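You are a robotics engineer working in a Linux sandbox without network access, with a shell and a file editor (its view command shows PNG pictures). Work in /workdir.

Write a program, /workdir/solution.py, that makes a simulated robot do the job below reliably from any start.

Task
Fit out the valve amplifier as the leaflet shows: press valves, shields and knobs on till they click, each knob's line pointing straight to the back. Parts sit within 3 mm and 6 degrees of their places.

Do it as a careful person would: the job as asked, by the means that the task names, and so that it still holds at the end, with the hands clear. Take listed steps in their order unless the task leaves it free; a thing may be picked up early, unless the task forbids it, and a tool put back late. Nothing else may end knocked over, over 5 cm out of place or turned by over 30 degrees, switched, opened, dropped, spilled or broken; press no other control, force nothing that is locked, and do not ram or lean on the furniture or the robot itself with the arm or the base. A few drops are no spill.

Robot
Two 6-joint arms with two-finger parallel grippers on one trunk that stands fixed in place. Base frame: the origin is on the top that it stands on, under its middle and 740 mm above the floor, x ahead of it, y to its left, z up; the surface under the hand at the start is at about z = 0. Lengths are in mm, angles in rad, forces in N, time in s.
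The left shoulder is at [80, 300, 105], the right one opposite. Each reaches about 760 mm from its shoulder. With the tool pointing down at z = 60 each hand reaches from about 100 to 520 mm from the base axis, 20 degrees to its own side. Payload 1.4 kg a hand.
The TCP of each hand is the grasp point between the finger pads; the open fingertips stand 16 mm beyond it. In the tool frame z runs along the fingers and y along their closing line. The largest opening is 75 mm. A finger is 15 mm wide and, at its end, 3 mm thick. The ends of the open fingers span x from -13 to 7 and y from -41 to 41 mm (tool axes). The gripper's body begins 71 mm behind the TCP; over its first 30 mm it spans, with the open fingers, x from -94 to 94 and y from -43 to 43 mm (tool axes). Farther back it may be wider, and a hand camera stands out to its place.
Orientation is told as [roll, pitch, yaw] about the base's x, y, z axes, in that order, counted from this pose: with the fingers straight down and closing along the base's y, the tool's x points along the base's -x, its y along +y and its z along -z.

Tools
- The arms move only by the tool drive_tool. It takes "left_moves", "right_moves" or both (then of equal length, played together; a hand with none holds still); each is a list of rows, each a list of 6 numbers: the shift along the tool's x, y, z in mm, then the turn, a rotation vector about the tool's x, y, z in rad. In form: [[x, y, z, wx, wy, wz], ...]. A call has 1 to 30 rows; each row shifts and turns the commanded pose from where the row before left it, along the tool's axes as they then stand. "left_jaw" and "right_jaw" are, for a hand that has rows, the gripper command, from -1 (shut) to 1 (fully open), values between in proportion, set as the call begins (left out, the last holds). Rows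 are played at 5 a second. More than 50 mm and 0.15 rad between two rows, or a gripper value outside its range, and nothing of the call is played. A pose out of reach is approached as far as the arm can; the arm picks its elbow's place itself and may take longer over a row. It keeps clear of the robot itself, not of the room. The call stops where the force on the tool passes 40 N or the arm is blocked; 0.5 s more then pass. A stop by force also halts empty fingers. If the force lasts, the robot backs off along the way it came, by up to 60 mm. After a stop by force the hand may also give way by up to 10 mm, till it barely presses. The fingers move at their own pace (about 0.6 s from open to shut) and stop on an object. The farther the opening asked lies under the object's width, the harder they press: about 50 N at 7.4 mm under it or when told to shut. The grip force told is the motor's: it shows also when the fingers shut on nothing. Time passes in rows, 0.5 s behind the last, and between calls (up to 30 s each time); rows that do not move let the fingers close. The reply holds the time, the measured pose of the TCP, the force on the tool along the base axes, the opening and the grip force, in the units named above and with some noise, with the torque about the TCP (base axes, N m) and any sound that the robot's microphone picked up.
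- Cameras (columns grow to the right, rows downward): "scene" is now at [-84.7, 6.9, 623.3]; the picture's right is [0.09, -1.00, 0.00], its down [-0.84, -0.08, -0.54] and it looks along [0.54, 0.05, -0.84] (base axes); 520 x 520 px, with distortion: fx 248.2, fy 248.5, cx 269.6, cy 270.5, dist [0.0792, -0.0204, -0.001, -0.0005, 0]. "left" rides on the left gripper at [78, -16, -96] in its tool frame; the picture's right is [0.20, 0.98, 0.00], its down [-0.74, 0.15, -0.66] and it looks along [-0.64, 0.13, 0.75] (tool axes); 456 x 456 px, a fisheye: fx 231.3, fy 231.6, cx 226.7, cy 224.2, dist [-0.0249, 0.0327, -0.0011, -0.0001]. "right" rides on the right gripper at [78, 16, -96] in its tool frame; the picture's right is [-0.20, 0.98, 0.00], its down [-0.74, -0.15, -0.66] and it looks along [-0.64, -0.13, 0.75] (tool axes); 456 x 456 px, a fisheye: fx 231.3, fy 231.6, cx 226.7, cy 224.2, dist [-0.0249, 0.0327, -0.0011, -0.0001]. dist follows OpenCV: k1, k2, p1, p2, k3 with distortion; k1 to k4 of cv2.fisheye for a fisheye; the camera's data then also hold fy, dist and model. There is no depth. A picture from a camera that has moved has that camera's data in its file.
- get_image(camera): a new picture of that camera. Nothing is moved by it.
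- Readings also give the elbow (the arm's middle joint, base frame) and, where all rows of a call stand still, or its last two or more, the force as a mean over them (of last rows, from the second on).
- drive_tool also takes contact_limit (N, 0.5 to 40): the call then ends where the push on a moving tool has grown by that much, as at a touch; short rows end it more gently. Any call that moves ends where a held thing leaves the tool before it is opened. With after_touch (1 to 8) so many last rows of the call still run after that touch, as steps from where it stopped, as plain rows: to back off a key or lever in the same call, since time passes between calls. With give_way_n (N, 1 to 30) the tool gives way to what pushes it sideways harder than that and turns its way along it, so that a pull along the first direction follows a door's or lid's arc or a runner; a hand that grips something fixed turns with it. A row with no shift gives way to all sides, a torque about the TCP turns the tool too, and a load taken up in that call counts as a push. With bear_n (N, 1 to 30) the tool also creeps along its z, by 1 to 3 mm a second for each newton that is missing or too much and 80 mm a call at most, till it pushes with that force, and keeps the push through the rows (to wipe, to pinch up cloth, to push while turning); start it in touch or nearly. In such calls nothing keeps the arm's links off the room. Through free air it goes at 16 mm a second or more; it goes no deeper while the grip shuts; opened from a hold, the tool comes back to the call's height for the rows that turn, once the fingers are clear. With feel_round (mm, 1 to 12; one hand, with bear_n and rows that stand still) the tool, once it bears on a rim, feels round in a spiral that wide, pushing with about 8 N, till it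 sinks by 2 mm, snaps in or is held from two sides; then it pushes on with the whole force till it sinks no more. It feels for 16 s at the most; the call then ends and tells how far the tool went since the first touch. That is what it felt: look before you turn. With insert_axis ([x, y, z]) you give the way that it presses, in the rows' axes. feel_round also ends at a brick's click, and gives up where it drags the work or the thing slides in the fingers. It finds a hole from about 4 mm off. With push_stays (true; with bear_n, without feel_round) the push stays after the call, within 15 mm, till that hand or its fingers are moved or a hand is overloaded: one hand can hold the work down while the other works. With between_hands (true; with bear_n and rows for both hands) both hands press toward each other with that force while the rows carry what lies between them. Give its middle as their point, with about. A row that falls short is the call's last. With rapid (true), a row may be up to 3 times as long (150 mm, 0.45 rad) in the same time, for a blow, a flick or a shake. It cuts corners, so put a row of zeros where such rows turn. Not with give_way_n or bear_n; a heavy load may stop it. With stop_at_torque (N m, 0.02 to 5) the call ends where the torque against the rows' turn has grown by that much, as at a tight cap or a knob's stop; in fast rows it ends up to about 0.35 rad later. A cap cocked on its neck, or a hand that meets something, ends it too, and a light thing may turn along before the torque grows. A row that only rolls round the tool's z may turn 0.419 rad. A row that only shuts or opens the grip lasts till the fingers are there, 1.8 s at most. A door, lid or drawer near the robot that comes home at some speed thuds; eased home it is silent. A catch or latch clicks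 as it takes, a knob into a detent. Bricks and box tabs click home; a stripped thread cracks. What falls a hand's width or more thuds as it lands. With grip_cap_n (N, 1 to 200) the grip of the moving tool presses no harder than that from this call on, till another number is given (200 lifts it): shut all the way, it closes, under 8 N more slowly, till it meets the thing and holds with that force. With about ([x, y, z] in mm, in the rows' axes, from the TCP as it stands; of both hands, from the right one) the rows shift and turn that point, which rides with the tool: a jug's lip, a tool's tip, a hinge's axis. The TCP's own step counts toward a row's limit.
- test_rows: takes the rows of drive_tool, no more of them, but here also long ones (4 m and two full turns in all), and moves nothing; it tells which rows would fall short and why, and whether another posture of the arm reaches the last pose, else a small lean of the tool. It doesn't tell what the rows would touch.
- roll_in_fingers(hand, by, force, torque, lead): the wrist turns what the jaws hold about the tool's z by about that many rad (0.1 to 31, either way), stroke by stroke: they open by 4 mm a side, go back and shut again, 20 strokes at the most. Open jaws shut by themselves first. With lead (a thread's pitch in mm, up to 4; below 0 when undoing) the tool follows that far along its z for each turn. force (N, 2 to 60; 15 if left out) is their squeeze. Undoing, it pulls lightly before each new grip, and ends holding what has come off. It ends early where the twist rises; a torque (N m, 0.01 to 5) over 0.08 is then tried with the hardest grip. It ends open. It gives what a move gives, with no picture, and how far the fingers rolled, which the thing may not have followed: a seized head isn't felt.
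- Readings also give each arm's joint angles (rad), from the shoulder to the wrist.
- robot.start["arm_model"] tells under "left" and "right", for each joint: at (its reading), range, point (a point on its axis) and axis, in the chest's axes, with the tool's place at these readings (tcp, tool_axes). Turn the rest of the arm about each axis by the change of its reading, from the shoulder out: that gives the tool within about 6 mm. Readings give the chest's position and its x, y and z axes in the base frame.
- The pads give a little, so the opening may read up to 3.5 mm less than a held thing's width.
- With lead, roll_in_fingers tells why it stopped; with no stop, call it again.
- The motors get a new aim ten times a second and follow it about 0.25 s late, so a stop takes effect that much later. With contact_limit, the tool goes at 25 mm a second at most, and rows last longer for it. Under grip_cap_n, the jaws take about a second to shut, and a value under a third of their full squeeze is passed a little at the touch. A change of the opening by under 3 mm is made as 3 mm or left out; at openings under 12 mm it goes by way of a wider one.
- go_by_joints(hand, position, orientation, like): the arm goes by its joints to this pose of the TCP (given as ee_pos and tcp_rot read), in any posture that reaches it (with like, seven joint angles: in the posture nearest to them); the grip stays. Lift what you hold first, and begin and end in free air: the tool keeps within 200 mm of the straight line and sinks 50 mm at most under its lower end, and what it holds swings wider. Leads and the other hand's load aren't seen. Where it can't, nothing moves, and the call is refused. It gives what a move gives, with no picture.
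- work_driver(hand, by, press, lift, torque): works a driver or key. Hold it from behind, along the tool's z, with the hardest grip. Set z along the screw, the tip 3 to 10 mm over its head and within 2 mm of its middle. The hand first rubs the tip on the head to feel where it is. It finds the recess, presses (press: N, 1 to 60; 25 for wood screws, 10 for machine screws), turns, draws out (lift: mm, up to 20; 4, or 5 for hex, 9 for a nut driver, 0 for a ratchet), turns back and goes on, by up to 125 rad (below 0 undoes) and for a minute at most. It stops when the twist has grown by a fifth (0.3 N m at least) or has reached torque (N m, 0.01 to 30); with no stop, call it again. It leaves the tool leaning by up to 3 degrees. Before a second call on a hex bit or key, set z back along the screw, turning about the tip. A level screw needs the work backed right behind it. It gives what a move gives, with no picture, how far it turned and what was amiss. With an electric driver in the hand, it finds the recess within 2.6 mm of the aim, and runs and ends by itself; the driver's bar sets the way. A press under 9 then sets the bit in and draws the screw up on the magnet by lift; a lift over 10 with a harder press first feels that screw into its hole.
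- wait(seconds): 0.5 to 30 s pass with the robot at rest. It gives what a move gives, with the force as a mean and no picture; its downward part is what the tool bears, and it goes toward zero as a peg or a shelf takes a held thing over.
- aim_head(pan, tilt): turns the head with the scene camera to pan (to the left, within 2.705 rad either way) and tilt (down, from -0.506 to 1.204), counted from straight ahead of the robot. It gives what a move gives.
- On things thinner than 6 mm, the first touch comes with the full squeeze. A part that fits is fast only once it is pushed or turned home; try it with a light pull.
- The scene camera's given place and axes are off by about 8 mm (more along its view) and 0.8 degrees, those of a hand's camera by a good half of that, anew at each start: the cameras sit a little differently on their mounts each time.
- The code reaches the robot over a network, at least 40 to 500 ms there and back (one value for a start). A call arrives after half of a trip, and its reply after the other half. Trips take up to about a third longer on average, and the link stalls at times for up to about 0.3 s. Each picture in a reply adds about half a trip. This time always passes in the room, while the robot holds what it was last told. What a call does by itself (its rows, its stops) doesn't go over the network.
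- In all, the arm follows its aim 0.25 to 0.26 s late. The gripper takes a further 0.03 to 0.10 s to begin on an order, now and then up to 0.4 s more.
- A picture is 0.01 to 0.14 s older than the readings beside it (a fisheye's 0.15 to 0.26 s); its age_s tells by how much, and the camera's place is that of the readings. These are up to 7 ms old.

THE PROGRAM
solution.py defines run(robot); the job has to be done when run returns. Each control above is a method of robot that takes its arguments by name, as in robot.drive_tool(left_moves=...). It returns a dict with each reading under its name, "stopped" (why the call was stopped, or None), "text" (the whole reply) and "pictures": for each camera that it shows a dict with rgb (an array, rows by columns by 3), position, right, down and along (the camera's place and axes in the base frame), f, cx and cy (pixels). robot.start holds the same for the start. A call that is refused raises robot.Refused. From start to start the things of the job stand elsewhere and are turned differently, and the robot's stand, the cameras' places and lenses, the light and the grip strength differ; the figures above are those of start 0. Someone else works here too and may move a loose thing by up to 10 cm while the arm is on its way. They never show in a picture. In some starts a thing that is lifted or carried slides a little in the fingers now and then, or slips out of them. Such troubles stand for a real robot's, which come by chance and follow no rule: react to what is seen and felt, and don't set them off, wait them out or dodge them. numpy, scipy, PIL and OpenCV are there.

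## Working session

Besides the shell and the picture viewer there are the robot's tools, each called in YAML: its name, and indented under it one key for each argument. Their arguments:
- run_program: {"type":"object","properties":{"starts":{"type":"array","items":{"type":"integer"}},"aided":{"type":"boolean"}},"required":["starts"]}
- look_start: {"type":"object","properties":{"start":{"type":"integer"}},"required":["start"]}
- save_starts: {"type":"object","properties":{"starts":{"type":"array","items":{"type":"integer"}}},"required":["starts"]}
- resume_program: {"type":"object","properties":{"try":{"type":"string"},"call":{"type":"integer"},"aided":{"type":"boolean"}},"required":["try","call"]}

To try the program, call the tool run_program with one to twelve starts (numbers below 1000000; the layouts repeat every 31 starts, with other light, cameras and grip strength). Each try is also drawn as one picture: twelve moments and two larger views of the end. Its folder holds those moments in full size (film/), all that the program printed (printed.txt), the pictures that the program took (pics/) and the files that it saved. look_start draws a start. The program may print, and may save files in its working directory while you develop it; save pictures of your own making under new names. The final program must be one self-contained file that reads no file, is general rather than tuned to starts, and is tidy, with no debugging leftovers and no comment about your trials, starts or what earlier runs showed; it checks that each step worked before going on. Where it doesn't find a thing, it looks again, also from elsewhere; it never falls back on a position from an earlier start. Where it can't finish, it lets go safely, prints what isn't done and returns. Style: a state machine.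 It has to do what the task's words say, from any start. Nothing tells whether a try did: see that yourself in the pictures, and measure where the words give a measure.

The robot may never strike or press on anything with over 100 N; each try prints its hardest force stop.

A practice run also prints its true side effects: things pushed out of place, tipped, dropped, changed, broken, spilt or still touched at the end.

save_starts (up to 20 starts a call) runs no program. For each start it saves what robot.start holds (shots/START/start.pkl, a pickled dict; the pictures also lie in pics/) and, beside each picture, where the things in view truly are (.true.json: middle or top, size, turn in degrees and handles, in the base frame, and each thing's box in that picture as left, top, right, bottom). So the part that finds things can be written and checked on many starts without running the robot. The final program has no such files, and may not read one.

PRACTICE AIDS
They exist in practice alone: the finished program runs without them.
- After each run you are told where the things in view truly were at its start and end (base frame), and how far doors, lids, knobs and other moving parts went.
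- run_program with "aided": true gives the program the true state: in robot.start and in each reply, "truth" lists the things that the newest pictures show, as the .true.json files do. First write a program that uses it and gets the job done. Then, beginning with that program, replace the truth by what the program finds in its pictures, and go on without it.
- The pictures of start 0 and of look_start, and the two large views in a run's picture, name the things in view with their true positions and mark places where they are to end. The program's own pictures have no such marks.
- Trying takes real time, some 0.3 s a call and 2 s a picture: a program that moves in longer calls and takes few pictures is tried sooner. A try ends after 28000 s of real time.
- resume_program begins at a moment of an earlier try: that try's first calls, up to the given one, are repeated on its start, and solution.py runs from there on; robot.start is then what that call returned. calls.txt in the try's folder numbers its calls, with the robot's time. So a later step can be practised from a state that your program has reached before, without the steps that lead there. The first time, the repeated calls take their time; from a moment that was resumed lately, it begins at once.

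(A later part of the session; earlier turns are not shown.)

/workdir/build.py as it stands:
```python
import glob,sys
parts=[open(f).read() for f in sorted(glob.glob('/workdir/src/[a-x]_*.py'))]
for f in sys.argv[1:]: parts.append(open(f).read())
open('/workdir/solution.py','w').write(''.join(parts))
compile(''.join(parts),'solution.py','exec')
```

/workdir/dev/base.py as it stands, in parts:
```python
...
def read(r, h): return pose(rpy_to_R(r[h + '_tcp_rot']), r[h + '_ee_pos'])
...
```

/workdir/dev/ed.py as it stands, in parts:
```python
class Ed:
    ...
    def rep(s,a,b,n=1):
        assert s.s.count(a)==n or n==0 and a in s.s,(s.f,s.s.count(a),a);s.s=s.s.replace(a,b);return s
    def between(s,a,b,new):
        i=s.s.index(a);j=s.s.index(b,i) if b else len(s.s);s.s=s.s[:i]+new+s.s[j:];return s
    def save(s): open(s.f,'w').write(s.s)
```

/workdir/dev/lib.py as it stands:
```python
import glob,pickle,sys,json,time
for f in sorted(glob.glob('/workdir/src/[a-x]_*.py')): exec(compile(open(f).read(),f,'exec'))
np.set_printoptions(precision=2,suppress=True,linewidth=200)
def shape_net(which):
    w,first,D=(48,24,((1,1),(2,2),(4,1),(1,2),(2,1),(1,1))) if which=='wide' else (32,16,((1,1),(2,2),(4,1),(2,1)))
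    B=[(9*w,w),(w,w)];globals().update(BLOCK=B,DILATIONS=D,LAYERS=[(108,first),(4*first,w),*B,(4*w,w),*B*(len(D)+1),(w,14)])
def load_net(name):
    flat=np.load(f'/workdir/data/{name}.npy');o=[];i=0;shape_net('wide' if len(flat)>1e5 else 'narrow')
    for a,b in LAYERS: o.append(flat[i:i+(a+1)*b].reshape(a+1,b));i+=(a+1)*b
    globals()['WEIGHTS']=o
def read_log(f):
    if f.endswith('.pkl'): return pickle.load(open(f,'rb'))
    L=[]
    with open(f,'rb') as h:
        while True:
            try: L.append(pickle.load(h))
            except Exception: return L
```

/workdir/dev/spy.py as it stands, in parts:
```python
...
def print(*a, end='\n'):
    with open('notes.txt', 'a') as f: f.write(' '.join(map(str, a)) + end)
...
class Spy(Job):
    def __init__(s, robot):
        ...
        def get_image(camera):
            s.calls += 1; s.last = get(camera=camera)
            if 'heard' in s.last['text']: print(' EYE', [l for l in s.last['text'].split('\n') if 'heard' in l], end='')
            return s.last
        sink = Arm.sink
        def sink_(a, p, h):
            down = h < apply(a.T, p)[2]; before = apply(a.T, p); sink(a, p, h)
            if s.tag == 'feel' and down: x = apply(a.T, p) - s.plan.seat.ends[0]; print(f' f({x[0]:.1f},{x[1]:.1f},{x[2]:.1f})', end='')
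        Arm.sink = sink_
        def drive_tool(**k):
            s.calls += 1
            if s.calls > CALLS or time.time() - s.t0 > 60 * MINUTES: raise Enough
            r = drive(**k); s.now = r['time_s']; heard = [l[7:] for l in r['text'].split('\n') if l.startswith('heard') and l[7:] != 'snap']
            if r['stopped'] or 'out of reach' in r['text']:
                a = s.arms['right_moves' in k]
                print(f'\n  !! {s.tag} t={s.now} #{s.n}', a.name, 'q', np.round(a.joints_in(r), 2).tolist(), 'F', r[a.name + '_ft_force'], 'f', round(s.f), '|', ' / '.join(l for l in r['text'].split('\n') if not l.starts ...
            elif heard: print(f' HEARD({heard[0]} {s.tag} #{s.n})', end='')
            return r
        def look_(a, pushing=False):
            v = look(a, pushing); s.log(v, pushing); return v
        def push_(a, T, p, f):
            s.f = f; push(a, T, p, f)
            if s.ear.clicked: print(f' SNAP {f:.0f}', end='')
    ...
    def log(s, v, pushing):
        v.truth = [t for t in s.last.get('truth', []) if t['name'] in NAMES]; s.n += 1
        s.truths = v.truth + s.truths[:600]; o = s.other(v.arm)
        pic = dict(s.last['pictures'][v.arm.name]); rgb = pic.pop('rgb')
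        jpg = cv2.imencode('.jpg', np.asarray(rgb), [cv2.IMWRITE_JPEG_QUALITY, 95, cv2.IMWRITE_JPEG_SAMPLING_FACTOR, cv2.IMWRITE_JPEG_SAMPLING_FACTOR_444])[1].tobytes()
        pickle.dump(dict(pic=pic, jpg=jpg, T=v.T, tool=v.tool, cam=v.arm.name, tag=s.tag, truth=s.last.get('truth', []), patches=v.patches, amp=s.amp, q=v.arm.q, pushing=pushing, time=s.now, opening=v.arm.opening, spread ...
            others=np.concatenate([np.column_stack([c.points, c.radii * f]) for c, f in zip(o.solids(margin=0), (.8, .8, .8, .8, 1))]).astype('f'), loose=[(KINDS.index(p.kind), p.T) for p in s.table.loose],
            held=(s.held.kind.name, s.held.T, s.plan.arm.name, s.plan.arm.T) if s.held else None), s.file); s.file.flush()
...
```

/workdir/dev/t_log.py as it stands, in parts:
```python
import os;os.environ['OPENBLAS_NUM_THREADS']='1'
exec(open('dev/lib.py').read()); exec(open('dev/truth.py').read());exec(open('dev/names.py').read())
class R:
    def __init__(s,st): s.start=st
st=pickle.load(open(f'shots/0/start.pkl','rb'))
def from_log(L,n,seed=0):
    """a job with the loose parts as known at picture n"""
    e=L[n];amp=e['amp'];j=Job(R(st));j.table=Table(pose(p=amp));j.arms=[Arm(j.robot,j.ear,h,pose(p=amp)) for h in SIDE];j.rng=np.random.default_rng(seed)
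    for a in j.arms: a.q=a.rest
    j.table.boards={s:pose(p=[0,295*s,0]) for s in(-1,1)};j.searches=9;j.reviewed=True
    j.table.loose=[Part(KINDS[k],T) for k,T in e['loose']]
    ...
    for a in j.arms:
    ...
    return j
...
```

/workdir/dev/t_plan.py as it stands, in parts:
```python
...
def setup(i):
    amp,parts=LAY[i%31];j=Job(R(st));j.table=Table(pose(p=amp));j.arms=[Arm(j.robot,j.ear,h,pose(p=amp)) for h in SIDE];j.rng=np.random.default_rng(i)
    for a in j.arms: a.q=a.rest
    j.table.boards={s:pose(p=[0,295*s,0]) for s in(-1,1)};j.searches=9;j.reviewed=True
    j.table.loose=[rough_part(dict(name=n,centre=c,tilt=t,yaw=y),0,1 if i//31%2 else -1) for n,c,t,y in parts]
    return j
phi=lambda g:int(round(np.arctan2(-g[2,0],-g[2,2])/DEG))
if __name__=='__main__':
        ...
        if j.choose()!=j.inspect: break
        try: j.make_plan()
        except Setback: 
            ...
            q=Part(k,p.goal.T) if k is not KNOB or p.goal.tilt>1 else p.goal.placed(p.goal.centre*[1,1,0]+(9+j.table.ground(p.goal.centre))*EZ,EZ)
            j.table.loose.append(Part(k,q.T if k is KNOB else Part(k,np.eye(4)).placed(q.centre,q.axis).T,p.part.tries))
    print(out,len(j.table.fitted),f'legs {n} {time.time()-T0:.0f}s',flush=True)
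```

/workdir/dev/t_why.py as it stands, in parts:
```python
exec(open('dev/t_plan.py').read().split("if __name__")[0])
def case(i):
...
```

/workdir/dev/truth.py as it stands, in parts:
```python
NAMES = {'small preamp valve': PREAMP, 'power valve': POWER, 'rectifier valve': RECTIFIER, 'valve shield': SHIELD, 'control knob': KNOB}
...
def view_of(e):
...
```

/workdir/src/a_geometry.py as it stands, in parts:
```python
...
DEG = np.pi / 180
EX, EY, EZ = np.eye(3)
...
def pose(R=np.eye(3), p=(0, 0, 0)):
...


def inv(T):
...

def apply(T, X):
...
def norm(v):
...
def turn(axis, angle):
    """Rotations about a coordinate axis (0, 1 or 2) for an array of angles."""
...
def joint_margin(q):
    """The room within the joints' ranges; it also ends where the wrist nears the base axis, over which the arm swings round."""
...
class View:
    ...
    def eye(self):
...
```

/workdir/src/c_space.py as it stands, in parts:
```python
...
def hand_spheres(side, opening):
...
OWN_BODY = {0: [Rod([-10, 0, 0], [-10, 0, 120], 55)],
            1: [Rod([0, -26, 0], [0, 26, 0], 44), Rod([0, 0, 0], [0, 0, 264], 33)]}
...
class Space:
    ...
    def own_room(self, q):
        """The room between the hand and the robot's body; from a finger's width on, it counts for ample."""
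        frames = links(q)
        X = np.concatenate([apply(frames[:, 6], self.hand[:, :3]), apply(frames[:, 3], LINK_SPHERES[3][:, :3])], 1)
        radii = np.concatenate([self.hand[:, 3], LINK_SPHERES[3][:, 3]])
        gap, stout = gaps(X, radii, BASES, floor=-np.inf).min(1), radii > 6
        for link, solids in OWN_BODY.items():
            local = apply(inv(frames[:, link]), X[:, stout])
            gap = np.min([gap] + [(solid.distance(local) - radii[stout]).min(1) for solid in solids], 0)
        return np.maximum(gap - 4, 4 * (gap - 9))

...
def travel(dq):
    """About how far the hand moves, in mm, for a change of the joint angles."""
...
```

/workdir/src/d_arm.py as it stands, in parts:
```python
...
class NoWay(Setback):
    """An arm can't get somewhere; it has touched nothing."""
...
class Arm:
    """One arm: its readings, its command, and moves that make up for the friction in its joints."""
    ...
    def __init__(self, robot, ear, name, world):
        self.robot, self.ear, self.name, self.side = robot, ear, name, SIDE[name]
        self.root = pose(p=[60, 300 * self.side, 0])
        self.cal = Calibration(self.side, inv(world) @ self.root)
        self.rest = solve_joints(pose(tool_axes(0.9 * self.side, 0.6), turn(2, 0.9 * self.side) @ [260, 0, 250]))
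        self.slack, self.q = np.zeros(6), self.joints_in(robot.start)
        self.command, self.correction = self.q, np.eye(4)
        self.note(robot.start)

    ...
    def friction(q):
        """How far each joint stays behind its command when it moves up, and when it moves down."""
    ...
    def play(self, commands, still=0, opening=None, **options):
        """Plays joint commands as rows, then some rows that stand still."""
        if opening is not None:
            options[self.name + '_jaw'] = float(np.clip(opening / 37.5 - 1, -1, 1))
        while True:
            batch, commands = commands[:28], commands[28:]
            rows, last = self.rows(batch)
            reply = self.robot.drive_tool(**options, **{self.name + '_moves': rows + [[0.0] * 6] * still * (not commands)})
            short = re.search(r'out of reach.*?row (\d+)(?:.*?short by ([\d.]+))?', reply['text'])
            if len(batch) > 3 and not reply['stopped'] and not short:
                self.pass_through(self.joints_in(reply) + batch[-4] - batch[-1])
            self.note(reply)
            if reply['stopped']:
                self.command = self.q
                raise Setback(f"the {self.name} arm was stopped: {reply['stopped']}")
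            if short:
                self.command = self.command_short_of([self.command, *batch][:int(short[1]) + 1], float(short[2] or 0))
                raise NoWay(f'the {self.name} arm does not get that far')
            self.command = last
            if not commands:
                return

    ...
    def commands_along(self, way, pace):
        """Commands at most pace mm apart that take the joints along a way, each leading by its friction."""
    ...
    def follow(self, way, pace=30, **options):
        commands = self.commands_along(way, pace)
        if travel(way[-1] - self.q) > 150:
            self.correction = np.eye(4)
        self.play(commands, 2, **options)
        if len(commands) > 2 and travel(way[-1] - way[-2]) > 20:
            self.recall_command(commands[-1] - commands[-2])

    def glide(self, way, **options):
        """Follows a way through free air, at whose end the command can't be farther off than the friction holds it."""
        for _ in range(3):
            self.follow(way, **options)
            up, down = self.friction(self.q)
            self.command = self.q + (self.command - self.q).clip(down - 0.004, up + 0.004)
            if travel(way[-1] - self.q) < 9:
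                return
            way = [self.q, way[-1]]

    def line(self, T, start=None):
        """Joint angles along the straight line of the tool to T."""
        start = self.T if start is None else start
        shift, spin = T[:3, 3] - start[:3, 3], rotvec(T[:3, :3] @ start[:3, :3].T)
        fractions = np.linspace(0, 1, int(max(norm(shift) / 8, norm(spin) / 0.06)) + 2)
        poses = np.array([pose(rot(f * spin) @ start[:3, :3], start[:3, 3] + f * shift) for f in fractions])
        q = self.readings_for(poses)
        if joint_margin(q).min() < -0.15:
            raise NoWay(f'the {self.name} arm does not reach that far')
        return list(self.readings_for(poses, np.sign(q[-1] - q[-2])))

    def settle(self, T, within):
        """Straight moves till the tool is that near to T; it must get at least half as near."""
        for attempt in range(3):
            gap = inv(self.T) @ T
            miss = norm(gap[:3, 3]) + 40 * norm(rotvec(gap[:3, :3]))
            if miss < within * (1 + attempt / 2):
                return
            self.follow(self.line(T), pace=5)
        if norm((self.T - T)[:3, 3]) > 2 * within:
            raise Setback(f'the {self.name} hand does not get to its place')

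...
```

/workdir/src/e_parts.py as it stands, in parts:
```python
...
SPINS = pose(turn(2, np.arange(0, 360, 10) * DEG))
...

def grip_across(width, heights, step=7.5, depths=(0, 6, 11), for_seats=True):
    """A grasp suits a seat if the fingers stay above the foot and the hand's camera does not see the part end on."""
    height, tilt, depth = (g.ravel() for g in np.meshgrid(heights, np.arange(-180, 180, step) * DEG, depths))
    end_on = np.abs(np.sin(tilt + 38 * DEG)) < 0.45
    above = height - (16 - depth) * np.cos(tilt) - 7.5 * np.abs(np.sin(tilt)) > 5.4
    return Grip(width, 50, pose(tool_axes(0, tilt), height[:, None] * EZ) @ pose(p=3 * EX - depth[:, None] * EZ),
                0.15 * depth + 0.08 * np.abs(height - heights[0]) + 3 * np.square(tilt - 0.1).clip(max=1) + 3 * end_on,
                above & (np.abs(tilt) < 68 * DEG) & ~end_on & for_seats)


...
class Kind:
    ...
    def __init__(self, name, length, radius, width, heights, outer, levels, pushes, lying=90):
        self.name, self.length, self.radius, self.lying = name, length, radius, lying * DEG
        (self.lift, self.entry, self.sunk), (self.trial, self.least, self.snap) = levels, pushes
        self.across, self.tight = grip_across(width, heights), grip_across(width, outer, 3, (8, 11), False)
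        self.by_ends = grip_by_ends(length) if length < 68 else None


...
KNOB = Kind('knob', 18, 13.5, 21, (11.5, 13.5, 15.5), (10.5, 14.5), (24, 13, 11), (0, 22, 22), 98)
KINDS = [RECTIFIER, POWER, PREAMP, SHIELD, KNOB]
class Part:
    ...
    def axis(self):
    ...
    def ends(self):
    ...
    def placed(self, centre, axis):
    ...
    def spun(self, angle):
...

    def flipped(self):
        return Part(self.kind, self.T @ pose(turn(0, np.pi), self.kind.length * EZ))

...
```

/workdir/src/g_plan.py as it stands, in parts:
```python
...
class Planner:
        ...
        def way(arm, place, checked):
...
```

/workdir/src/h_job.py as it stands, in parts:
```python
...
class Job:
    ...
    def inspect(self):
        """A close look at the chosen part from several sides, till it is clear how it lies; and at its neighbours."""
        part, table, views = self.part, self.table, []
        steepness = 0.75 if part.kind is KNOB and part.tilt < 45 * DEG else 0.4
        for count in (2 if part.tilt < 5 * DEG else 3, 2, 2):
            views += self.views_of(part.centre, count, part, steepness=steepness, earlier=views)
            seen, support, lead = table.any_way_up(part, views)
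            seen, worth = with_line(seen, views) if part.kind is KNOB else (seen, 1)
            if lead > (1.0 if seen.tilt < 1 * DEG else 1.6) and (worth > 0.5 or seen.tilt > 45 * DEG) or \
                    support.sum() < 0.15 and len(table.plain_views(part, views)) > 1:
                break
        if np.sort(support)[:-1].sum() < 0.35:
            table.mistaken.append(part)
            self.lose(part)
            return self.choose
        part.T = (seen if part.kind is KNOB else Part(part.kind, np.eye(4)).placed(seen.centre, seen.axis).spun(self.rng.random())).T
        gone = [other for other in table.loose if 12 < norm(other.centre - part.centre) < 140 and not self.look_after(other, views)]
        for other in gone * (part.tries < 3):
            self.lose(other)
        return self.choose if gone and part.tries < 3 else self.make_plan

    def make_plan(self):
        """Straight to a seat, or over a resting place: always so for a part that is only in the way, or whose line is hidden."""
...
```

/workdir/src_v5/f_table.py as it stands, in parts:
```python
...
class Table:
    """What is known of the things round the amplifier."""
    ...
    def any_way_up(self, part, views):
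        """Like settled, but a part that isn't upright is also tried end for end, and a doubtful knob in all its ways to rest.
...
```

```bash
cd /workdir; tail -3 data/net3.log; pgrep -f train.py; cat dev/t_hold.py; cat dev/t_insp.py; cat dev/label_all.sh; ls sets | wc -l; du -sh sets data
```

```text
18000 3753s ce 0.277 err 1.52 pooled [1.19 1.82 1.31 1.84]
20000 3980s ce 0.260 err 1.45 pooled [1.13 1.69 1.22 1.73]
22000 4213s ce 0.250 err 1.38 pooled [1.07 1.61 1.19 1.64]
10643
10677
# usage: t_hold.py net logs... : replays Hold on logged pictures; V=1 prints each
import os;os.environ['OPENBLAS_NUM_THREADS']='1'
src=open('dev/labels.py').read();exec(src[:src.index('def track_axis')])
if os.environ.get('X'): exec(open(os.environ['X']).read())
R=[];V=os.environ.get('V')
for f in sys.argv[2:]:
    L=read_log(f)
    for s in holds(L):
        k=s['kind'];h=Hold(Part(k,s['T0']));eye=np.zeros(3);post=0;n=0
        for o in s['obs'][:int(os.environ.get('N',14))]:
            if not o['idx']: continue
            e=L[o['idx'][0]];own=view_of(e);w=next((L[i] for i in o['idx'] if L[i]['cam']!=e['cam']),None);out=w and view_of(w)
            if w and norm(out.eye-eye)>20: post+=1;eye=out.eye
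            if e['pushing']: h.loosen(3,1.2)
            h.see(own,out,post);p=h.aimed.changed(own.tool)
            if 'a' in o:
                true=Part(k,np.eye(4)).placed(o['c'] if o['s']>.8 else apply(o['tool'],o['m']).clip(o['c']-.5,o['c']+.5),o['tool'][:3,:3]@o['a'])
                r=[KINDS.index(k),bool(w),e['pushing'],o['sd'],norm((p.centre-true.centre)[:2]),abs(p.centre-true.centre)[2],abs(p.tilt/DEG-o['t']['tilt']),norm((p.ends[0]-true.ends[0])[:2]),e['patches'],e['tag']=='align'];R.append(r)
                if V: print(os.path.basename(f)[:-4],o['idx'],k.name[:6],e['tag'],e['patches'],w and w['patches'],'c',(p.centre-true.centre).round(1),'foot',(p.ends[0]-true.ends[0]).round(1),f"t{p.tilt/DEG:.1f}/{o['t']['tilt']} sd {o['sd']:.1f} share {h.own[-1].share:.2f}",[round(x.share,2) for x in h.outside.values()])
R=np.array(R,float)
for i,k in enumerate(KINDS):
    r=R[(R[:,0]==i)&(R[:,9]>0)]
    if len(r): print(k.name[:6],len(r),'centre xy',np.percentile(r[:,4],[50,90]),'z',np.percentile(r[:,5],[50,90]),'tilt',np.percentile(r[:,6],[50,90]),'foot',(r[:,3]<1.6).sum(),np.percentile(np.r_[r[r[:,3]<1.6,7],0],[50,90]))
import os;os.environ['OPENBLAS_NUM_THREADS']='1'
exec(open('dev/lib.py').read()); exec(open('dev/truth.py').read());load_net(sys.argv[1])
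G=[]
for f in sys.argv[2:]:
    name=os.path.basename(f)[:-4];L=read_log(f);S=pickle.load(open(f'sets/{name}.idx','rb'));cur=[];seen=[]
    for i,e in enumerate(L):
        if e['tag']=='inspect': cur.append(i)
        elif cur:
            j=next((j for j in range(i,min(i+4,len(L))) if L[j]['tag']=='pick'),None)
            if j is not None:
                tip=apply(L[j]['tool'],48*EZ);l=min(S[cur[-1]]['labs'],key=lambda l:norm(l['c']-tip))
                if l['a'] is not None and abs(l['c'][1])>150 and all(norm(l['c']-c)>3 for c in seen): seen.append(l['c']);G.append(([L[k] for k in cur[-3:]],l))
            cur=[]
for fl in ([.2,.2],[.3,.55],[.4,.9]):
    FLOOR=np.square(fl);R=[]
    for V,l in G:
        true=Part(KINDS[l['k']],np.eye(4)).placed(l['c'],l['a']);p,s=refined(true.changed(pose(p=[2,-2,2])),[view_of(e) for e in V],(25,25,25,10,10,10),4)
        R.append([l['k'],l['why']=='lying',norm((p.centre-true.centre)[:2]),(p.centre-true.centre)[2],np.arccos(min(p.axis@true.axis,1))/DEG])
    R=np.array(R);print(fl)
    for m,n in((R[:,1]==0,'stand'),(R[:,1]==1,'lying')): r=R[m];print(' ',n,len(r),'xy',np.percentile(r[:,2],[50,90,100]),'z',np.percentile(r[:,3],[0,10,50,90,100]),'axis',np.percentile(r[:,4],[50,90,100]))
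net=$1; shift; A=(); B=(); i=0
for f in "$@"; do if ((i++%2)); then A+=($f); else B+=($f); fi; done
python3 dev/labels.py $net "${A[@]}" > /tmp/l1.txt 2>&1 &
python3 dev/labels.py $net "${B[@]}" > /tmp/l2.txt 2>&1; wait; cat /tmp/l1.txt /tmp/l2.txt | sort | tr -d "'{}:" | cut -c1-150
125
1.8G	sets
2.5G	data
```

```bash
cd /workdir; cp -r src src_v6; cat dev/ed.py; python3 - <<'E'
exec(open('dev/ed.py').read())
c=Ed('src/c_space.py')
c.rep('''        """The room between the hand and the robot's body; from a finger's width on, it counts for ample."""''','''        """The room to the robot's body and to postures that it has refused; from a finger's width on, it counts for ample."""''')
c.rep('''        for link, solids in OWN_BODY.items():
''','''        gap = np.min([gap] + [travel(q - refused) / 12 for refused in self.arm.refused], 0)
        for link, solids in OWN_BODY.items():
''')
c.save()
d=Ed('src/d_arm.py')
d.rep("self.command, self.correction = self.q, np.eye(4)","self.command, self.correction, self.refused = self.q, np.eye(4), []")
d.rep('''float(short[2] or 0))
''','''float(short[2] or 0))
                self.refused = self.refused[-7:] + [self.command]
''')
d.rep('''        commands = self.commands_along(way, pace)
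        if travel(way[-1] - self.q) > 150:''','''        if joint_margin(np.array(way)).min() < -0.15:
            raise NoWay(f'the {self.name} arm does not reach that far')
        commands = self.commands_along(way, pace)
        if travel(way[-1] - self.q) > 150:''')
d.rep('''        if joint_margin(q).min() < -0.15:
            raise NoWay(f'the {self.name} arm does not reach that far')
        return list''','''        return list''')
d.rep('''        """Follows a way through free air, at whose end the command can't be farther off than the friction holds it."""
        for _ in range(3):
            self.follow(way, **options)
            up, down = self.friction(self.q)
            self.command = self.q + (self.command - self.q).clip(down - 0.004, up + 0.004)
''','''        """Follows a way through free air, and makes up for what it stays short."""
        for _ in range(3):
            self.follow(way, **options)
            self.take_as_free()
''')
d.rep('''    def glide(self''','''    def take_as_free(self):
        """An arm that touches nothing can't be farther from its command than the friction holds it."""
        up, down = self.friction(self.q)
        self.command = self.q + (self.command - self.q).clip(down - 0.004, up + 0.004)

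    def glide(self''')
d.rep('''                return
            self.follow(self.line(T), pace=5)
''','''                return
            if attempt == 1:
                self.take_as_free()
            self.follow(self.line(T), pace=5)
''')
d.save()
e=Ed('src/e_parts.py')
e.rep("def grip_across(width, heights, step=7.5, depths=(0, 6, 11), for_seats=True):","def grip_across(width, heights, tilts, depths, for_seats):")
e.rep("np.meshgrid(heights, np.arange(-180, 180, step) * DEG, depths)","np.meshgrid(heights, tilts * DEG, depths)")
e.rep('''        self.across, self.tight = grip_across(width, heights), grip_across(width, outer, 3, (8, 11), False)
''','''        self.across = grip_across(width, heights, np.r_[-180:45:7.5, 45:68:3.75, 75:180:7.5], (0, 6, 11), True)
        self.tight = grip_across(width, outer, np.arange(-180, 180, 3), (8, 11), False)
''')
e.save()
h=Ed('h')
h.rep('''        part.T = (seen if part.kind is KNOB else Part(part.kind, np.eye(4)).placed(seen.centre, seen.axis).spun(self.rng.random())).T
''','''        spin = 0 if part.tries % 3 else self.rng.random()
        part.T = (seen if part.kind is KNOB else Part(part.kind, frame(seen)).spun(spin)).T
'''.replace("Part(part.kind, frame(seen))","Part(part.kind, np.eye(4)).placed(seen.centre, seen.axis)"))
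h.save()
E
sed -n '/def placed/,/^$/p' src/e_parts.py
```

```text
class Ed:
    def __init__(s,f): s.f=f if '/' in f else next(iter(__import__('glob').glob(f'/workdir/src/{f}_*.py')));s.s=open(s.f).read()
    def rep(s,a,b,n=1):
        assert s.s.count(a)==n or n==0 and a in s.s,(s.f,s.s.count(a),a);s.s=s.s.replace(a,b);return s
    def between(s,a,b,new):
        i=s.s.index(a);j=s.s.index(b,i) if b else len(s.s);s.s=s.s[:i]+new+s.s[j:];return s
    def save(s): open(s.f,'w').write(s.s)
    def placed(self, centre, axis):
        R = swing(self.axis, axis) @ self.T[:3, :3] if self.axis @ axis > -0.99 else frame_along(axis)
        return Part(self.kind, pose(R, centre - self.kind.length / 2 * axis))
```

```bash
cd /workdir; python3 - <<'E'
exec(open('dev/ed.py').read())
e=Ed('src/e_parts.py')
e.rep('''    def flipped(self):''','''    def levelled(self):
        """The part spun, as little as can be, so that one of the SPINS gives grasps which close level."""
        heading, step = np.arctan2(self.axis[1], self.axis[0]), 2 * np.pi / len(SPINS)
        R = turn(2, heading) @ turn(1, self.tilt) @ turn(2, -step * round(heading / step))
        return Part(self.kind, pose(R, self.ends[0]))

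    def flipped(self):''')
e.save()
h=Ed('h')
h.between("        spin = 0 if part.tries % 3","        gone = [",'''        part.T = (seen if part.kind is KNOB else seen.levelled().spun(0 if part.tries % 3 else self.rng.uniform(-5, 5) * DEG)).T
''')
h.save()
s=open('dev/t_plan.py').read()
s=s.replace("Part(k,np.eye(4)).placed(q.centre,q.axis).T","q.levelled().T").replace("        try: j.make_plan()","        if j.part.kind is not KNOB: j.part.T=j.part.levelled().spun(0 if j.part.tries%3 else j.rng.uniform(-5,5)*DEG).T\n        try: j.make_plan()")
s=s.replace("    return j\n","    if i>61:\n        for a in j.arms: a.cal.values[:6]=j.rng.normal(size=6)*a.cal.SPREAD[:6]\n    return j\n")
open('dev/t_plan.py','w').write(s)
s=open('dev/spy.py').read()
s=s.replace("        Arm.sink = sink_\n","""        Arm.sink = sink_
        settle = Arm.settle
        def settle_(a, T, within):
            try: settle(a, T, within)
            except Setback: print(' MISS', within, (inv(T) @ a.T)[:3, 3], 'dz', (a.T - T)[2, 3].round(1), 'lead', (1e3 * (a.command - a.q)).round().tolist(), 'q', a.q.round(2).tolist(), 'low', (apply(a.T, hand_spheres(a.side, a.opening)[:, :3])[:, 2] - hand_spheres(a.side, a.opening)[:, 3]).min().round(1), end=''); raise
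        Arm.settle = settle_
""")
open('dev/spy.py','w').write(s)
E
cat dev/truth.py | head -20; tail -1 data/net3.log; pgrep -f train.py; (timeout 560 python3 dev/t_plan.py $(seq 62 2 92) > /tmp/p1.txt 2>&1 &  timeout 560 python3 dev/t_plan.py $(seq 63 2 92) > /tmp/p2.txt 2>&1; wait); cat /tmp/p1.txt /tmp/p2.txt | sort -n
```

```text
NAMES = {'small preamp valve': PREAMP, 'power valve': POWER, 'rectifier valve': RECTIFIER, 'valve shield': SHIELD, 'control knob': KNOB}
def rough_part(t, amp, sign=1):
    k = NAMES[t['name']]; c = np.array(t['centre']) - amp; tilt = t['tilt'] * DEG
    R = turn(2, (t['yaw'] + 90) * DEG) if t['tilt'] < 3 else turn(2, (t['yaw'] + 90 * sign) * DEG) @ turn(1, tilt)
    return Part(k, pose(R, c - k.length / 2 * R[:, 2]))
def view_of(e):
    v = View(dict(e['pic'], rgb=cv2.imdecode(np.frombuffer(e['jpg'], np.uint8), 1)), e['T']); v.tool, v.patches = e.get('tool'), e.get('patches', 0)
    v.doubt = .35 if v.patches >= 8 else .7 if v.patches >= 5 else 3. if e.get('pushing') else 1.4; return v
def axis_of(az, tilt): return np.stack([np.cos(az) * np.sin(tilt), np.sin(az) * np.sin(tilt), np.cos(tilt) + 0 * az], -1)
UV4=np.stack(np.meshgrid(*[np.arange(114)*4+1.5]*2),-1).reshape(-1,2)
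def depth_of(e,T=None):
    L=[(e['tool'],e['cam'],e['opening'])]
    if 'others' not in e and e['held'] and e['held'][2]!=e['cam']: L.append((e['held'][3],e['held'][2],next(k.across.width for k in KINDS if k.name==e['held'][0])-2))
    B=[np.column_stack([apply(T_,(h:=hand_spheres(SIDE[n],o))[:,:3]),h[:,3]]) for T_,n,o in L];B[0]=B[0][:78]
    B=np.concatenate(B+([e['others']] if 'others' in e else [])).astype('f');v=View(dict(e['pic'],rgb=np.zeros((456,456,3),'u1')),e['T']);r=v.rays(UV4).astype('f');c=B[:,:3]-v.eye.astype('f');al=r@c.T
    h=np.square(B[:,3])-np.square(c).sum(1)+al*al;d=np.where((h>0)&(al>20),al-np.sqrt(h.clip(0)),510).min(1)
    for b in AMPLIFIER[:4]:
        t=(b.centre-v.eye+np.array([-1,1])[:,None,None]*(b.half-2))/r;lo,hi=t.min(0).max(1),t.max(0).min(1);d=np.where((lo<hi)&(lo>0),np.minimum(d,lo),d)
    d[(UV4[:,1]>345)&(np.abs(UV4[:,0]-228)<130)]=30
    return cv2.morphologyEx((d.clip(0,510)/2).astype('u1').reshape(114,114),cv2.MORPH_OPEN,np.ones((2,2)))
22000 4213s ce 0.250 err 1.38 pooled [1.07 1.61 1.19 1.64]
10643
10677
62: shiL(r31@112 rest90) shiL(r23@68 weak18) shiL(r18@52) shiL(r23@56 weak19) knoL(r88@-120 rest98) knoL(l20@-75 rest40) 13 legs 18 36s
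63: preL(l16@56) preL(l20@90 rest90) preL(l14@60) shiL(r32@112 rest90) shiL(r32@90 rest90) shiL(r25@68) shiL(r24@68 weak13) 13 legs 17 38s
64: preL(r32@-60 rest90) preL(r15@56) shiL(r28@68 weak19) shiL(r27@-180 rest90 ENDS) shiL(r15@-45 rest0) shiL(r20@49) 13 legs 17 44s
65: preL(l19@-90 rest90) preL(l14@56) shiL(r32@90 rest90) shiL(r32@-98 rest90 narrow) shiL(r20@68 rest0) shiL(r24@68 weak17) shiL(r23@56 weak19) 13 legs 19 65s
66: preL(l14@60) shiL(r30@-98 rest90) shiL(r17@-52 rest0) shiL(r23@64 weak13) knoL(r7@7) 13 legs 16 33s
67: preL(l20@90 rest90) preL(l14@56) shiL(r15@45) shiL(r22@68 weak15) shiL(r17@49) 13 legs 14 21s
68: preL(l14@60) shiL(r35@105 rest90) shiL(r29@-90 rest90) shiL(r23@68 weak16) shiL(r31@98 rest90) shiL(r24@68 weak15) shiL(r24@56 weak14) 13 legs 19 32s
69: preL(l20@-120 rest90) preL(l15@60) shiL(r23@68 weak16) shiL(r23@56 weak20) shiL(r23@64 weak13) 13 legs 17 25s
70: preL(l11@45) preL(l22@64) shiL(r29@-98 rest90) shiL(r29@90 rest90) shiL(r24@68 weak16) shiL(r24@68 weak15) shiL(r23@56 weak14) 13 legs 18 30s
71: preL(l32@-120 rest90) preL(l23@52) shiL(r15@52) shiL(r23@68 weak18) shiL(r28@90 rest90 narrow) shiL(r22@56 weak20) knoL(r7@7) 13 legs 17 34s
72: powL(l10@38) [pre [-154.  352.   10.] NONE] [pre [-154.  352.   10.] NONE] [pre [-154.  352.   10.] NONE] 5 legs 7 10s
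73: preL(l12@56) shiL(r13@-30 rest0) shiL(r23@112 rest90) shiL(r19@-45 rest0) shiL(r19@52) 13 legs 16 24s
74: preL(l22@-105 rest90) preL(l15@64) shiL(r24@68 weak13) 13 legs 15 14s
75: preL(l19@-98 rest90) preL(l14@56) 13 legs 14 13s
76: shiL(r30@105 rest90) shiL(r16@-45 rest0) shiL(r23@60 weak13) 13 legs 16 20s
77: preL(l21@-98 rest90) preL(l14@60) shiL(r23@60 weak18) shiL(r15@60 rest0) knoL(r12@-68 rest40) 13 legs 17 19s
78: shiL(r31@90 rest90) shiL(r22@56 weak19) shiL(r89@98 rest90) shiL(r25@68 weak16) shiL(r32@112 rest90) shiL(r25@68 weak13) 13 legs 19 23s
79: preL(l14@60) preL(r29@-68 rest90) preL(r14@56) shiL(r14@49) shiL(r21@56 weak14) 13 legs 15 13s
80: shiL(r32@-98 rest90) shiL(r23@68 weak15) shiL(r23@68 weak14) 13 legs 16 16s
81: shiL(r20@49) shiL(r23@68 weak14) 13 legs 14 10s
82: preL(l13@64) shiL(r23@60 weak18) shiL(r31@112 rest90) shiL(r22@52) 13 legs 15 16s
83: shiL(r33@105 rest90) shiL(r28@68 weak18) shiL(r13@49) shiL(r26@60 weak18) 13 legs 16 18s
84: knoL(r7@7) 13 legs 13 14s
85: preL(r27@112 rest90) preL(r15@60) shiL(r16@-38 rest0) shiL(r29@-75 rest90) shiL(r88@90 rest90) shiL(r23@68 weak15) shiL(r16@-45 rest0) 13 legs 19 25s
86: shiL(r31@105 rest90) shiL(r31@98 rest90) shiL(r23@60 weak19) shiL(r23@60 weak18) shiL(r17@52) 13 legs 16 18s
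87: shiL(r19@68 rest0) shiL(r19@68 rest0) shiL(l17@56 rest0) 13 legs 15 33s
88: preL(l23@52) shiL(r22@68 weak19) shiL(r16@60 rest0) shiL(r19@68 rest0) 13 legs 16 17s
89: shiL(r29@90 rest90) shiL(r22@68 weak15) shiL(r23@56 weak14) 13 legs 15 14s
90: shiL(r22@56 weak19) shiL(r17@52) knoL(r13@-23 rest0) 13 legs 15 13s
91: preL(r26@-112 rest90) preL(r13@52) shiL(r13@45) shiL(r29@90 rest90) shiL(r22@52 weak15) 13 legs 16 18s
92: shiL(r18@-60 rest0) shiL(r30@-98 rest90) shiL(r30@82 rest90) shiL(r23@68 weak15) shiL(r23@56 weak14) 13 legs 16 20s
```

```bash
cd /workdir; tail -1 data/net3.log; python3 - <<'E'
import pickle,numpy as np
LAY=pickle.load(open('data/layouts.tab','rb'))
for name in ('small preamp valve','power valve','rectifier valve','valve shield','control knob'):
    print(name)
    out=[]
    for i,(amp,parts) in enumerate(LAY):
        for n,c,t,y in parts:
            if n==name and (t>5 or c[2]<12 or n!='control knob' and n!='valve shield' and abs(c[0]-amp[0]-7)>45): out.append((i,tuple(int(v) for v in np.array(c)-[amp[0],amp[1],0]),t,int(y)))
    print(out)
print([tuple(int(v) for v in a[:2]) for a,_ in LAY])
E
```

```text
24000 4505s ce 0.223 err 1.30 pooled [1.03 1.49 1.15 1.56]
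small preamp valveTraceback (most recent call last):
  File "<stdin>", line 6, in <module>
TypeError: cannot unpack non-iterable int object
```

```bash
cd /workdir; python3 - <<'E'
import pickle,numpy as np
LAY=pickle.load(open('data/layouts.tab','rb'))
for name in ('small preamp valve','power valve','rectifier valve','valve shield','control knob'):
    print(name)
    out=[]
    for i,(amp,parts) in sorted(LAY.items()):
        for n,c,t,y in parts:
            if n==name and (t>5 or c[2]<12): out.append((i,*(int(v) for v in np.array(c)-[amp[0],amp[1],0]),t,int(y)))
    print(str(out).replace(' ',''))
print([tuple(int(v) for v in a[:2]) for _,(a,_p) in sorted(LAY.items())])
E
(for n in net2 net3; do (echo $n; python3 dev/t_hold.py $n data/032_start1{55,57,65,81,84,78}.log) > /tmp/h_$n.txt 2>&1 & done; wait); cat /tmp/h_net2.txt /tmp/h_net3.txt
```

```text
small preamp valve
[(1,-394,392,10,91,-69),(1,-376,272,16,112,179),(2,-297,457,19,91,44),(3,-428,327,10,91,1),(4,-360,429,19,91,40),(5,-423,356,10,91,0),(6,-355,393,19,91,25),(7,-419,433,10,89,-4),(8,-413,416,10,91,32),(8,-380,392,15,77,131),(9,-327,451,16,110,-140),(10,-439,402,10,91,-169),(11,-394,325,10,91,-173),(12,-420,224,10,91,-129),(13,-431,298,10,91,-13),(15,-410,358,10,91,-43),(17,-407,431,10,89,14),(17,-414,321,10,91,48),(20,-348,298,19,89,4),(23,-422,300,10,91,-137),(26,-340,484,10,91,153),(29,-415,347,10,89,-126)]
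power valve
[(10,-371,357,22,78,-173)]
rectifier valve
[]
valve shield
[(0,-212,-258,23,90,143),(0,-245,-357,23,90,-138),(0,-245,-437,23,90,-178),(1,-262,-268,23,90,128),(1,-146,-430,14,90,140),(2,-176,-88,14,90,84),(2,-153,-206,23,89,108),(2,-184,-267,23,90,-126),(3,-216,-255,23,90,-126),(3,-212,-339,23,89,111),(3,-201,-428,22,106,-50),(4,-258,-173,23,90,-171),(4,-130,-251,14,90,-170),(5,-197,-200,22,75,-3),(5,-250,-229,23,90,-40),(5,-211,-307,23,90,-37),(6,-216,-203,23,91,42),(6,-448,-420,14,90,-134),(6,-231,-311,23,89,62),(7,-239,-214,23,90,40),(7,-172,-157,14,90,-6),(7,-269,-326,23,90,20),(8,-253,-162,23,90,158),(8,-293,-332,23,90,50),(8,-193,-218,21,103,-2),(9,-210,-119,23,90,-30),(9,-147,-202,21,76,1),(9,-183,-271,23,90,32),(10,-235,-178,23,90,-84),(10,-196,-298,21,104,-58),(11,-244,-256,23,89,128),(11,-221,-354,23,91,-116),(11,-197,-410,21,76,-57),(12,-213,-252,23,90,52),(14,-249,-234,23,90,47),(14,-220,-290,23,90,-75),(15,-158,-364,14,90,-2),(15,-216,-292,23,90,-44),(16,-195,-194,18,99,63),(16,-215,-334,23,90,68),(16,-241,-385,23,90,177),(17,-258,-163,23,89,13),(17,-324,-168,23,91,-44),(18,-179,-139,14,90,-100),(18,-234,-285,23,90,126),(19,-343,-355,14,90,-87),(19,-212,-331,23,91,21),(20,-257,-269,23,91,154),(20,-236,-390,23,90,147),(21,-225,-265,23,90,77),(21,-210,-330,23,90,45),(21,-222,-408,23,90,-29),(23,-243,-201,23,90,-67),(23,-367,-357,14,90,-116),(23,-277,-326,23,90,62),(24,-218,-265,23,89,130),(24,-221,-370,23,89,121),(24,-236,-429,23,91,148),(25,-250,-356,23,90,65),(25,-394,-444,14,90,-167),(25,-246,-269,23,90,-82),(26,-218,-106,23,90,5),(26,-39,-137,14,90,-3),(26,-219,-276,23,90,18),(27,-225,-191,23,90,96),(27,-263,-328,23,90,-168),(28,-220,-352,23,90,-34),(28,-120,-404,14,90,-171),(29,-230,-198,23,90,113),(29,-191,-295,20,78,-2),(30,-271,-172,23,91,156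),(30,-205,-204,23,89,-125),(30,-227,-289,23,91,56)]
control knob
[(0,-389,-380,12,98,-76),(1,-402,-381,9,0,158),(2,-351,-250,9,0,-162),(4,-373,-299,15,33,61),(7,-396,-323,9,0,-56),(8,-415,-289,9,0,172),(9,-380,-268,9,0,-135),(9,-327,-217,14,27,10),(10,-401,-272,9,0,59),(11,-391,-411,9,0,123),(12,-404,-383,9,0,35),(13,-397,-366,9,0,-42),(14,-398,-280,9,0,166),(15,-373,-365,15,34,-146),(17,-439,-269,9,0,-25),(18,-378,-302,9,0,-64),(19,-402,-275,9,0,157),(20,-392,-412,9,0,168),(21,-392,-386,9,0,-24),(22,-375,-373,14,28,-31),(25,-397,-369,9,0,170),(26,-352,-268,9,0,-10),(28,-375,-425,14,27,-92),(29,-410,-273,9,0,-33),(29,-382,-324,9,0,-48)]
[(285, 50), (285, 50), (235, -100), (285, 50), (285, -50), (285, -50), (285, -50), (285, -50), (285, -50), (235, -100), (285, -50), (285, 50), (285, 50), (285, 50), (285, -50), (285, 0), (285, 0), (285, -50), (285, -50), (285, -50), (285, 50), (285, 50), (285, 50), (285, -50), (285, 50), (285, 50), (235, -100), (285, -50), (285, 50), (285, -50), (285, -50)]
net2
rectif 20 centre xy [1.   1.67] z [0.32 0.71] tilt [0.36 1.25] foot 20 [0.55 1.28]
power  40 centre xy [0.7  1.45] z [0.65 1.19] tilt [0.72 1.26] foot 40 [0.62 1.25]
preamp 63 centre xy [0.73 1.79] z [0.39 1.02] tilt [0.71 1.71] foot 63 [1.   2.25]
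shield 26 centre xy [0.59 1.22] z [0.59 1.26] tilt [0.39 1.31] foot 26 [0.74 1.85]
knob 73 centre xy [0.42 1.14] z [0.35 1.15] tilt [0.73 3.48] foot 73 [0.46 1.34]
net3
rectif 20 centre xy [1.15 2.21] z [0.38 0.74] tilt [0.45 1.4 ] foot 20 [0.81 1.24]
power  40 centre xy [0.63 2.09] z [0.71 1.52] tilt [0.76 1.35] foot 40 [0.83 1.46]
preamp 63 centre xy [0.75 1.83] z [0.47 1.16] tilt [0.76 1.78] foot 63 [0.87 2.2 ]
shield 26 centre xy [0.5  0.98] z [0.35 1.02] tilt [0.45 1.02] foot 26 [0.72 1.72]
knob 73 centre xy [0.45 1.1 ] z [0.35 0.79] tilt [0.67 3.28] foot 73 [0.55 1.53]
```

```bash
cd /workdir; cat > dev/t_again.py <<'E'
# usage: t_again.py net log... : repeats each inspection with the logged pictures
exec(open('dev/t_log.py').read());load_net(sys.argv[1]);V=os.environ.get('V');RES=[]
for f in sys.argv[2:]:
    L=read_log(f);cur=[]
    for i,e in enumerate(L):
        if e['tag']=='inspect': cur.append(i);continue
        if cur and e['tag']=='pick':
            tip=apply(e['tool'],48*EZ);amp=e['amp'];views=[view_of(L[k]) for k in cur[-7:]];tb=Table(pose(p=amp));tb.boards={s:pose(p=[0,295*s,0]) for s in(-1,1)}
            k,T=min(L[cur[-1]]['loose'],key=lambda p:norm(Part(KINDS[p[0]],p[1]).centre-tip));part=Part(KINDS[k],T)
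            ts=[t for j in cur for t in L[j]['truth'] if NAMES.get(t['name']) is part.kind and norm(t['centre']-amp-part.centre)<30]
            if ts and (part.kind is KNOB or not os.environ.get('K')):
                t=min(ts[::-1],key=lambda t:round(norm(t['centre']-amp-part.centre)/8));p,sup,lead=tb.any_way_up(part,views);d=p.centre-t['centre']+amp
                RES.append([k,t['tilt']>5,norm(d[:2]),abs(d[2]),abs(p.tilt/DEG-t['tilt']),lead,sup.mean()])
                if V or RES[-1][4]>8 or part.kind is KNOB and t['tilt']>5: print(f[5:],i,part.kind.name,len(views),d.round(1),f"t{p.tilt/DEG:.0f}/{t['tilt']} lead {lead:.1f}",sup)
        cur=[]
R_=np.array(RES,float)
for i,k in enumerate(KINDS):
  for ly in (0,1):
    r=R_[(R_[:,0]==i)&(R_[:,1]==ly)]
    if len(r): print(k.name[:6],ly,len(r),*[np.percentile(r[:,c],[50,90,100]) for c in(2,3,4)],'lead',np.percentile(r[:,5],[0,10,50]),'sup',np.percentile(r[:,6],[0,10,50]))
E
(for n in net2 net3; do (echo $n; python3 dev/t_again.py $n data/032_start1{55,57,65,81,84,78,72,64}.log) > /tmp/h_$n.txt 2>&1 & done; wait); cat /tmp/h_net2.txt /tmp/h_net3.txt
```

```text
net2
032_start155.log 242 knob 2 [-0.1 -2.1  1.3] t13/0 lead 1.9 [0.97 0.88]
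032_start155.log 279 knob 7 [ 1.1 -0.4  0.1] t98/98 lead 0.9 [0.45 0.14 0.82 0.74 0.15 0.24 0.23]
032_start155.log 288 knob 7 [ 0.5 -0.4  0.1] t98/98 lead 0.8 [0.34 0.2  0.72 0.64 0.21 0.38 0.16]
032_start155.log 301 knob 7 [-0.6 -0.7 -0. ] t71/98 lead 1.0 [0.37 0.37 0.75 0.   0.27 0.82 0.53]
032_start155.log 314 knob 7 [ 0.5 -2.2 -1.1] t82/98 lead 1.1 [0.98 0.2  0.18 0.33 0.21 0.5  0.63]
032_start155.log 323 knob 7 [ 0.5 -2.  -1. ] t84/98 lead 1.8 [0.31 0.89 0.86 0.18 0.27 0.13 0.91]
032_start155.log 332 knob 7 [ 0.7 -2.6 -1.9] t84/98 lead 1.5 [0.26 0.89 0.95 0.22 0.08 0.51 0.14]
032_start164.log 305 knob 3 [ 1.2 -0.7  0.5] t27/27 lead 2.7 [0.88 0.91 0.92]
rectif 0 8 [1.19 2.16 2.48] [1.5 1.5 1.5] [0.01 0.01 0.01] lead [1.67 1.7  1.79] sup [0.83 0.85 0.89]
power  0 15 [0.89 1.58 2.33] [1.5 1.5 1.5] [0.01 0.01 0.01] lead [1.61 1.73 1.85] sup [0.81 0.86 0.92]
preamp 0 17 [0.92 1.64 1.84] [1.   1.   5.01] [0.01 0.01 1.22] lead [1.72 1.77 1.87] sup [0.86 0.89 0.93]
preamp 1 38 [1.21 1.76 2.07] [0.5  0.5  0.58] [1.   1.   1.01] lead [2.   2.56 2.75] sup [0.72 0.86 0.92]
shield 0 17 [0.53 1.38 2.39] [0.   1.06 1.45] [0.01 0.59 0.73] lead [1.49 1.69 1.9 ] sup [0.74 0.84 0.93]
shield 1 31 [0.89 2.06 3.37] [0.   0.21 1.4 ] [0.   0.85 1.  ] lead [1.82 1.89 2.19] sup [0.82 0.85 0.92]
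knob 0 43 [0.94 1.86 2.36] [0.   0.   1.34] [ 0.    0.   13.44] lead [1.42 1.75 1.86] sup [0.71 0.87 0.93]
knob 1 7 [1.41 2.44 2.68] [0.54 1.44 1.88] [13.83 20.57 26.89] lead [0.81 0.86 1.09] sup [0.38 0.39 0.44]
net3
032_start155.log 279 knob 7 [-1.1 -0.5  0.1] t98/98 lead 6.7 [0.97 0.94 1.   0.91 0.94 1.   0.91]
032_start155.log 288 knob 7 [-1.4 -0.3  0.1] t98/98 lead 5.3 [0.96 0.96 0.88 0.91 0.99 0.9  0.89]
032_start155.log 301 knob 7 [-0.5 -0.4  0.1] t98/98 lead 5.4 [0.97 0.98 0.78 0.97 0.9  0.97 0.99]
032_start155.log 314 knob 7 [-0.3 -0.4  0.1] t98/98 lead 6.5 [0.93 0.93 0.97 0.94 0.93 0.95 0.94]
032_start155.log 323 knob 7 [ 0.2 -0.1  0.1] t98/98 lead 5.5 [0.99 0.92 0.88 0.92 0.75 0.93 0.94]
032_start155.log 332 knob 7 [-0.2 -0.5  0.1] t98/98 lead 6.6 [0.97 0.94 0.95 1.   0.84 0.97 0.92]
032_start164.log 305 knob 3 [ 0.9 -0.9  1.1] t25/27 lead 2.5 [0.79 0.86 0.86]
rectif 0 8 [1.29 2.18 3.06] [1.5 1.5 1.5] [0.   0.01 0.01] lead [1.53 1.57 1.67] sup [0.77 0.78 0.84]
power  0 15 [1.07 1.7  3.26] [1.5 1.5 1.5] [0.01 0.01 0.01] lead [1.5  1.61 1.69] sup [0.75 0.81 0.85]
preamp 0 17 [0.96 1.76 2.16] [1. 1. 1.] [0.   0.01 0.01] lead [1.5  1.66 1.79] sup [0.75 0.83 0.89]
preamp 1 38 [1.11 1.73 2.02] [0.5  0.51 1.14] [1.   1.   1.01] lead [1.84 2.23 2.7 ] sup [0.66 0.84 0.92]
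shield 0 17 [0.45 1.25 2.68] [0.   0.72 1.27] [0.01 0.46 0.75] lead [1.55 1.64 1.86] sup [0.78 0.82 0.93]
shield 1 31 [0.86 1.91 3.29] [0.   0.18 1.94] [0.   0.99 1.05] lead [0.53 1.4  1.79] sup [0.83 0.86 0.91]
knob 0 43 [0.82 1.54 1.94] [0.   0.   0.12] [0.   0.   1.24] lead [1.61 1.72 1.88] sup [0.8  0.86 0.94]
knob 1 7 [0.64 1.31 1.42] [0.12 0.51 1.1 ] [0.   0.74 1.85] lead [2.5  4.2  5.45] sup [0.83 0.88 0.94]
```

```bash
cd /workdir; python3 - <<'E'
s=open('dev/t_again.py').read()
s=s.replace("if V or RES[-1][4]>8 or part.kind is KNOB and t['tilt']>5:","fin=min((Part(KINDS[a],b) for a,b in e['loose']),key=lambda q:norm(q.centre-p.centre));flip=fin.axis@p.axis<0\n                if V or RES[-1][4]>8 or flip or lead<1.45 and t['tilt']>5:").replace('''lead {lead:.1f}",sup''','''lead {lead:.1f}",sup,'FLIP'*int(flip)''')
open('dev/t_again.py','w').write(s)
E
(python3 dev/t_again.py net3 data/032_start1{55,57,65,81,84,78}.log > /tmp/h1.txt 2>&1 & python3 dev/t_again.py net3 data/032_start1{72,64,56,58,62,79}.log > /tmp/h2.txt 2>&1;  wait); grep log /tmp/h1.txt /tmp/h2.txt; cat dev/embed.py
```

```text
/tmp/h1.txt:032_start155.log 210 shield 5 [ 0.5 -1.3  0. ] t90/90 lead 1.4 [0.96 0.65 0.91 0.75 0.87] 
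/tmp/h1.txt:032_start155.log 301 knob 7 [-0.5 -0.4  0.1] t98/98 lead 5.4 [0.97 0.98 0.78 0.97 0.9  0.97 0.99] FLIP
/tmp/h1.txt:032_start157.log 257 shield 5 [-0.3 -0.3  0. ] t90/90 lead 1.4 [0.95 0.9  0.92 0.98 0.96] 
/tmp/h1.txt:032_start165.log 245 shield 7 [-0.9  0.5  0. ] t90/90 lead 0.9 [0.92 0.9  0.99 0.97 0.77 0.91 0.92] 
/tmp/h1.txt:032_start184.log 222 shield 5 [-1.   2.4  0.9] t77/78 lead 0.5 [0.94 0.87 0.98 0.96 0.89] 
/tmp/h1.txt:032_start178.log 186 shield 5 [-0.3 -0.3  0. ] t90/90 lead 1.3 [0.7  0.98 0.87 0.98 0.91] 
/tmp/h2.txt:032_start172.log 203 shield 5 [1.1 0.1 0. ] t90/90 lead 1.4 [0.93 0.88 0.98 0.93 0.84] 
/tmp/h2.txt:032_start162.log 198 shield 5 [-0.8 -0.5  0. ] t90/90 lead 1.1 [0.97 0.81 0.93 0.92 0.92] 
/tmp/h2.txt:032_start179.log 191 shield 7 [ 0.8 -1.8 -0. ] t90/90 lead 0.8 [0.89 0.82 0.97 0.37 0.81 0.83 0.88] 
import glob,sys
exec(open('dev/lib.py').read().replace('[a-x]_*','[a-v]_*'));load_net(sys.argv[1]);levels=float(sys.argv[2]);Q=[];scales=[]
for W in WEIGHTS:
    s=float(f'{max(W[1:].std()/(levels if len(W)==433 else 4*levels),np.abs(W).max()/127):.3g}');scales.append(s);Q.append(np.round(W/s).clip(-127,127).astype(np.int8).ravel())
c=zlib.compressobj(9,zlib.DEFLATED,15,9,zlib.Z_HUFFMAN_ONLY);t=base64.b85encode(c.compress(np.concatenate(Q).tobytes())+c.flush()).decode()
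open('src/w_weights.py','w').write('''

# ---------------------------------------------------------------- the network's weights

def unpack_weights(scales, text):
    """A matrix for each layer, with the biases in its first row; they are kept as whole multiples of its scale."""
    numbers = np.frombuffer(zlib.decompress(base64.b85decode(text)), np.int8).astype(np.float32)
    pieces = np.split(numbers, np.cumsum([(inputs + 1) * outputs for inputs, outputs in LAYERS]))
    return [scale * piece.reshape(-1, outputs) for scale, piece, (_, outputs) in zip(scales, pieces, LAYERS)]


WEIGHTS = unpack_weights(
    ['''+', '.join(map(str,scales[:len(scales)//2]))+',\n     '+', '.join(map(str,scales[len(scales)//2:]))+'],\n'+'\n'.join(f"    '{t[i:i+124]}'" for i in range(0,len(t),124))+')\n');print(len(t))
```

```bash
cd /workdir; python3 dev/embed.py net3 6; python3 build.py dev/names.py dev/spy.py; ls -la solution.py
```

```text
162890
-rw-r--r-- 1 agent agent 289643 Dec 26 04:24 solution.py
```

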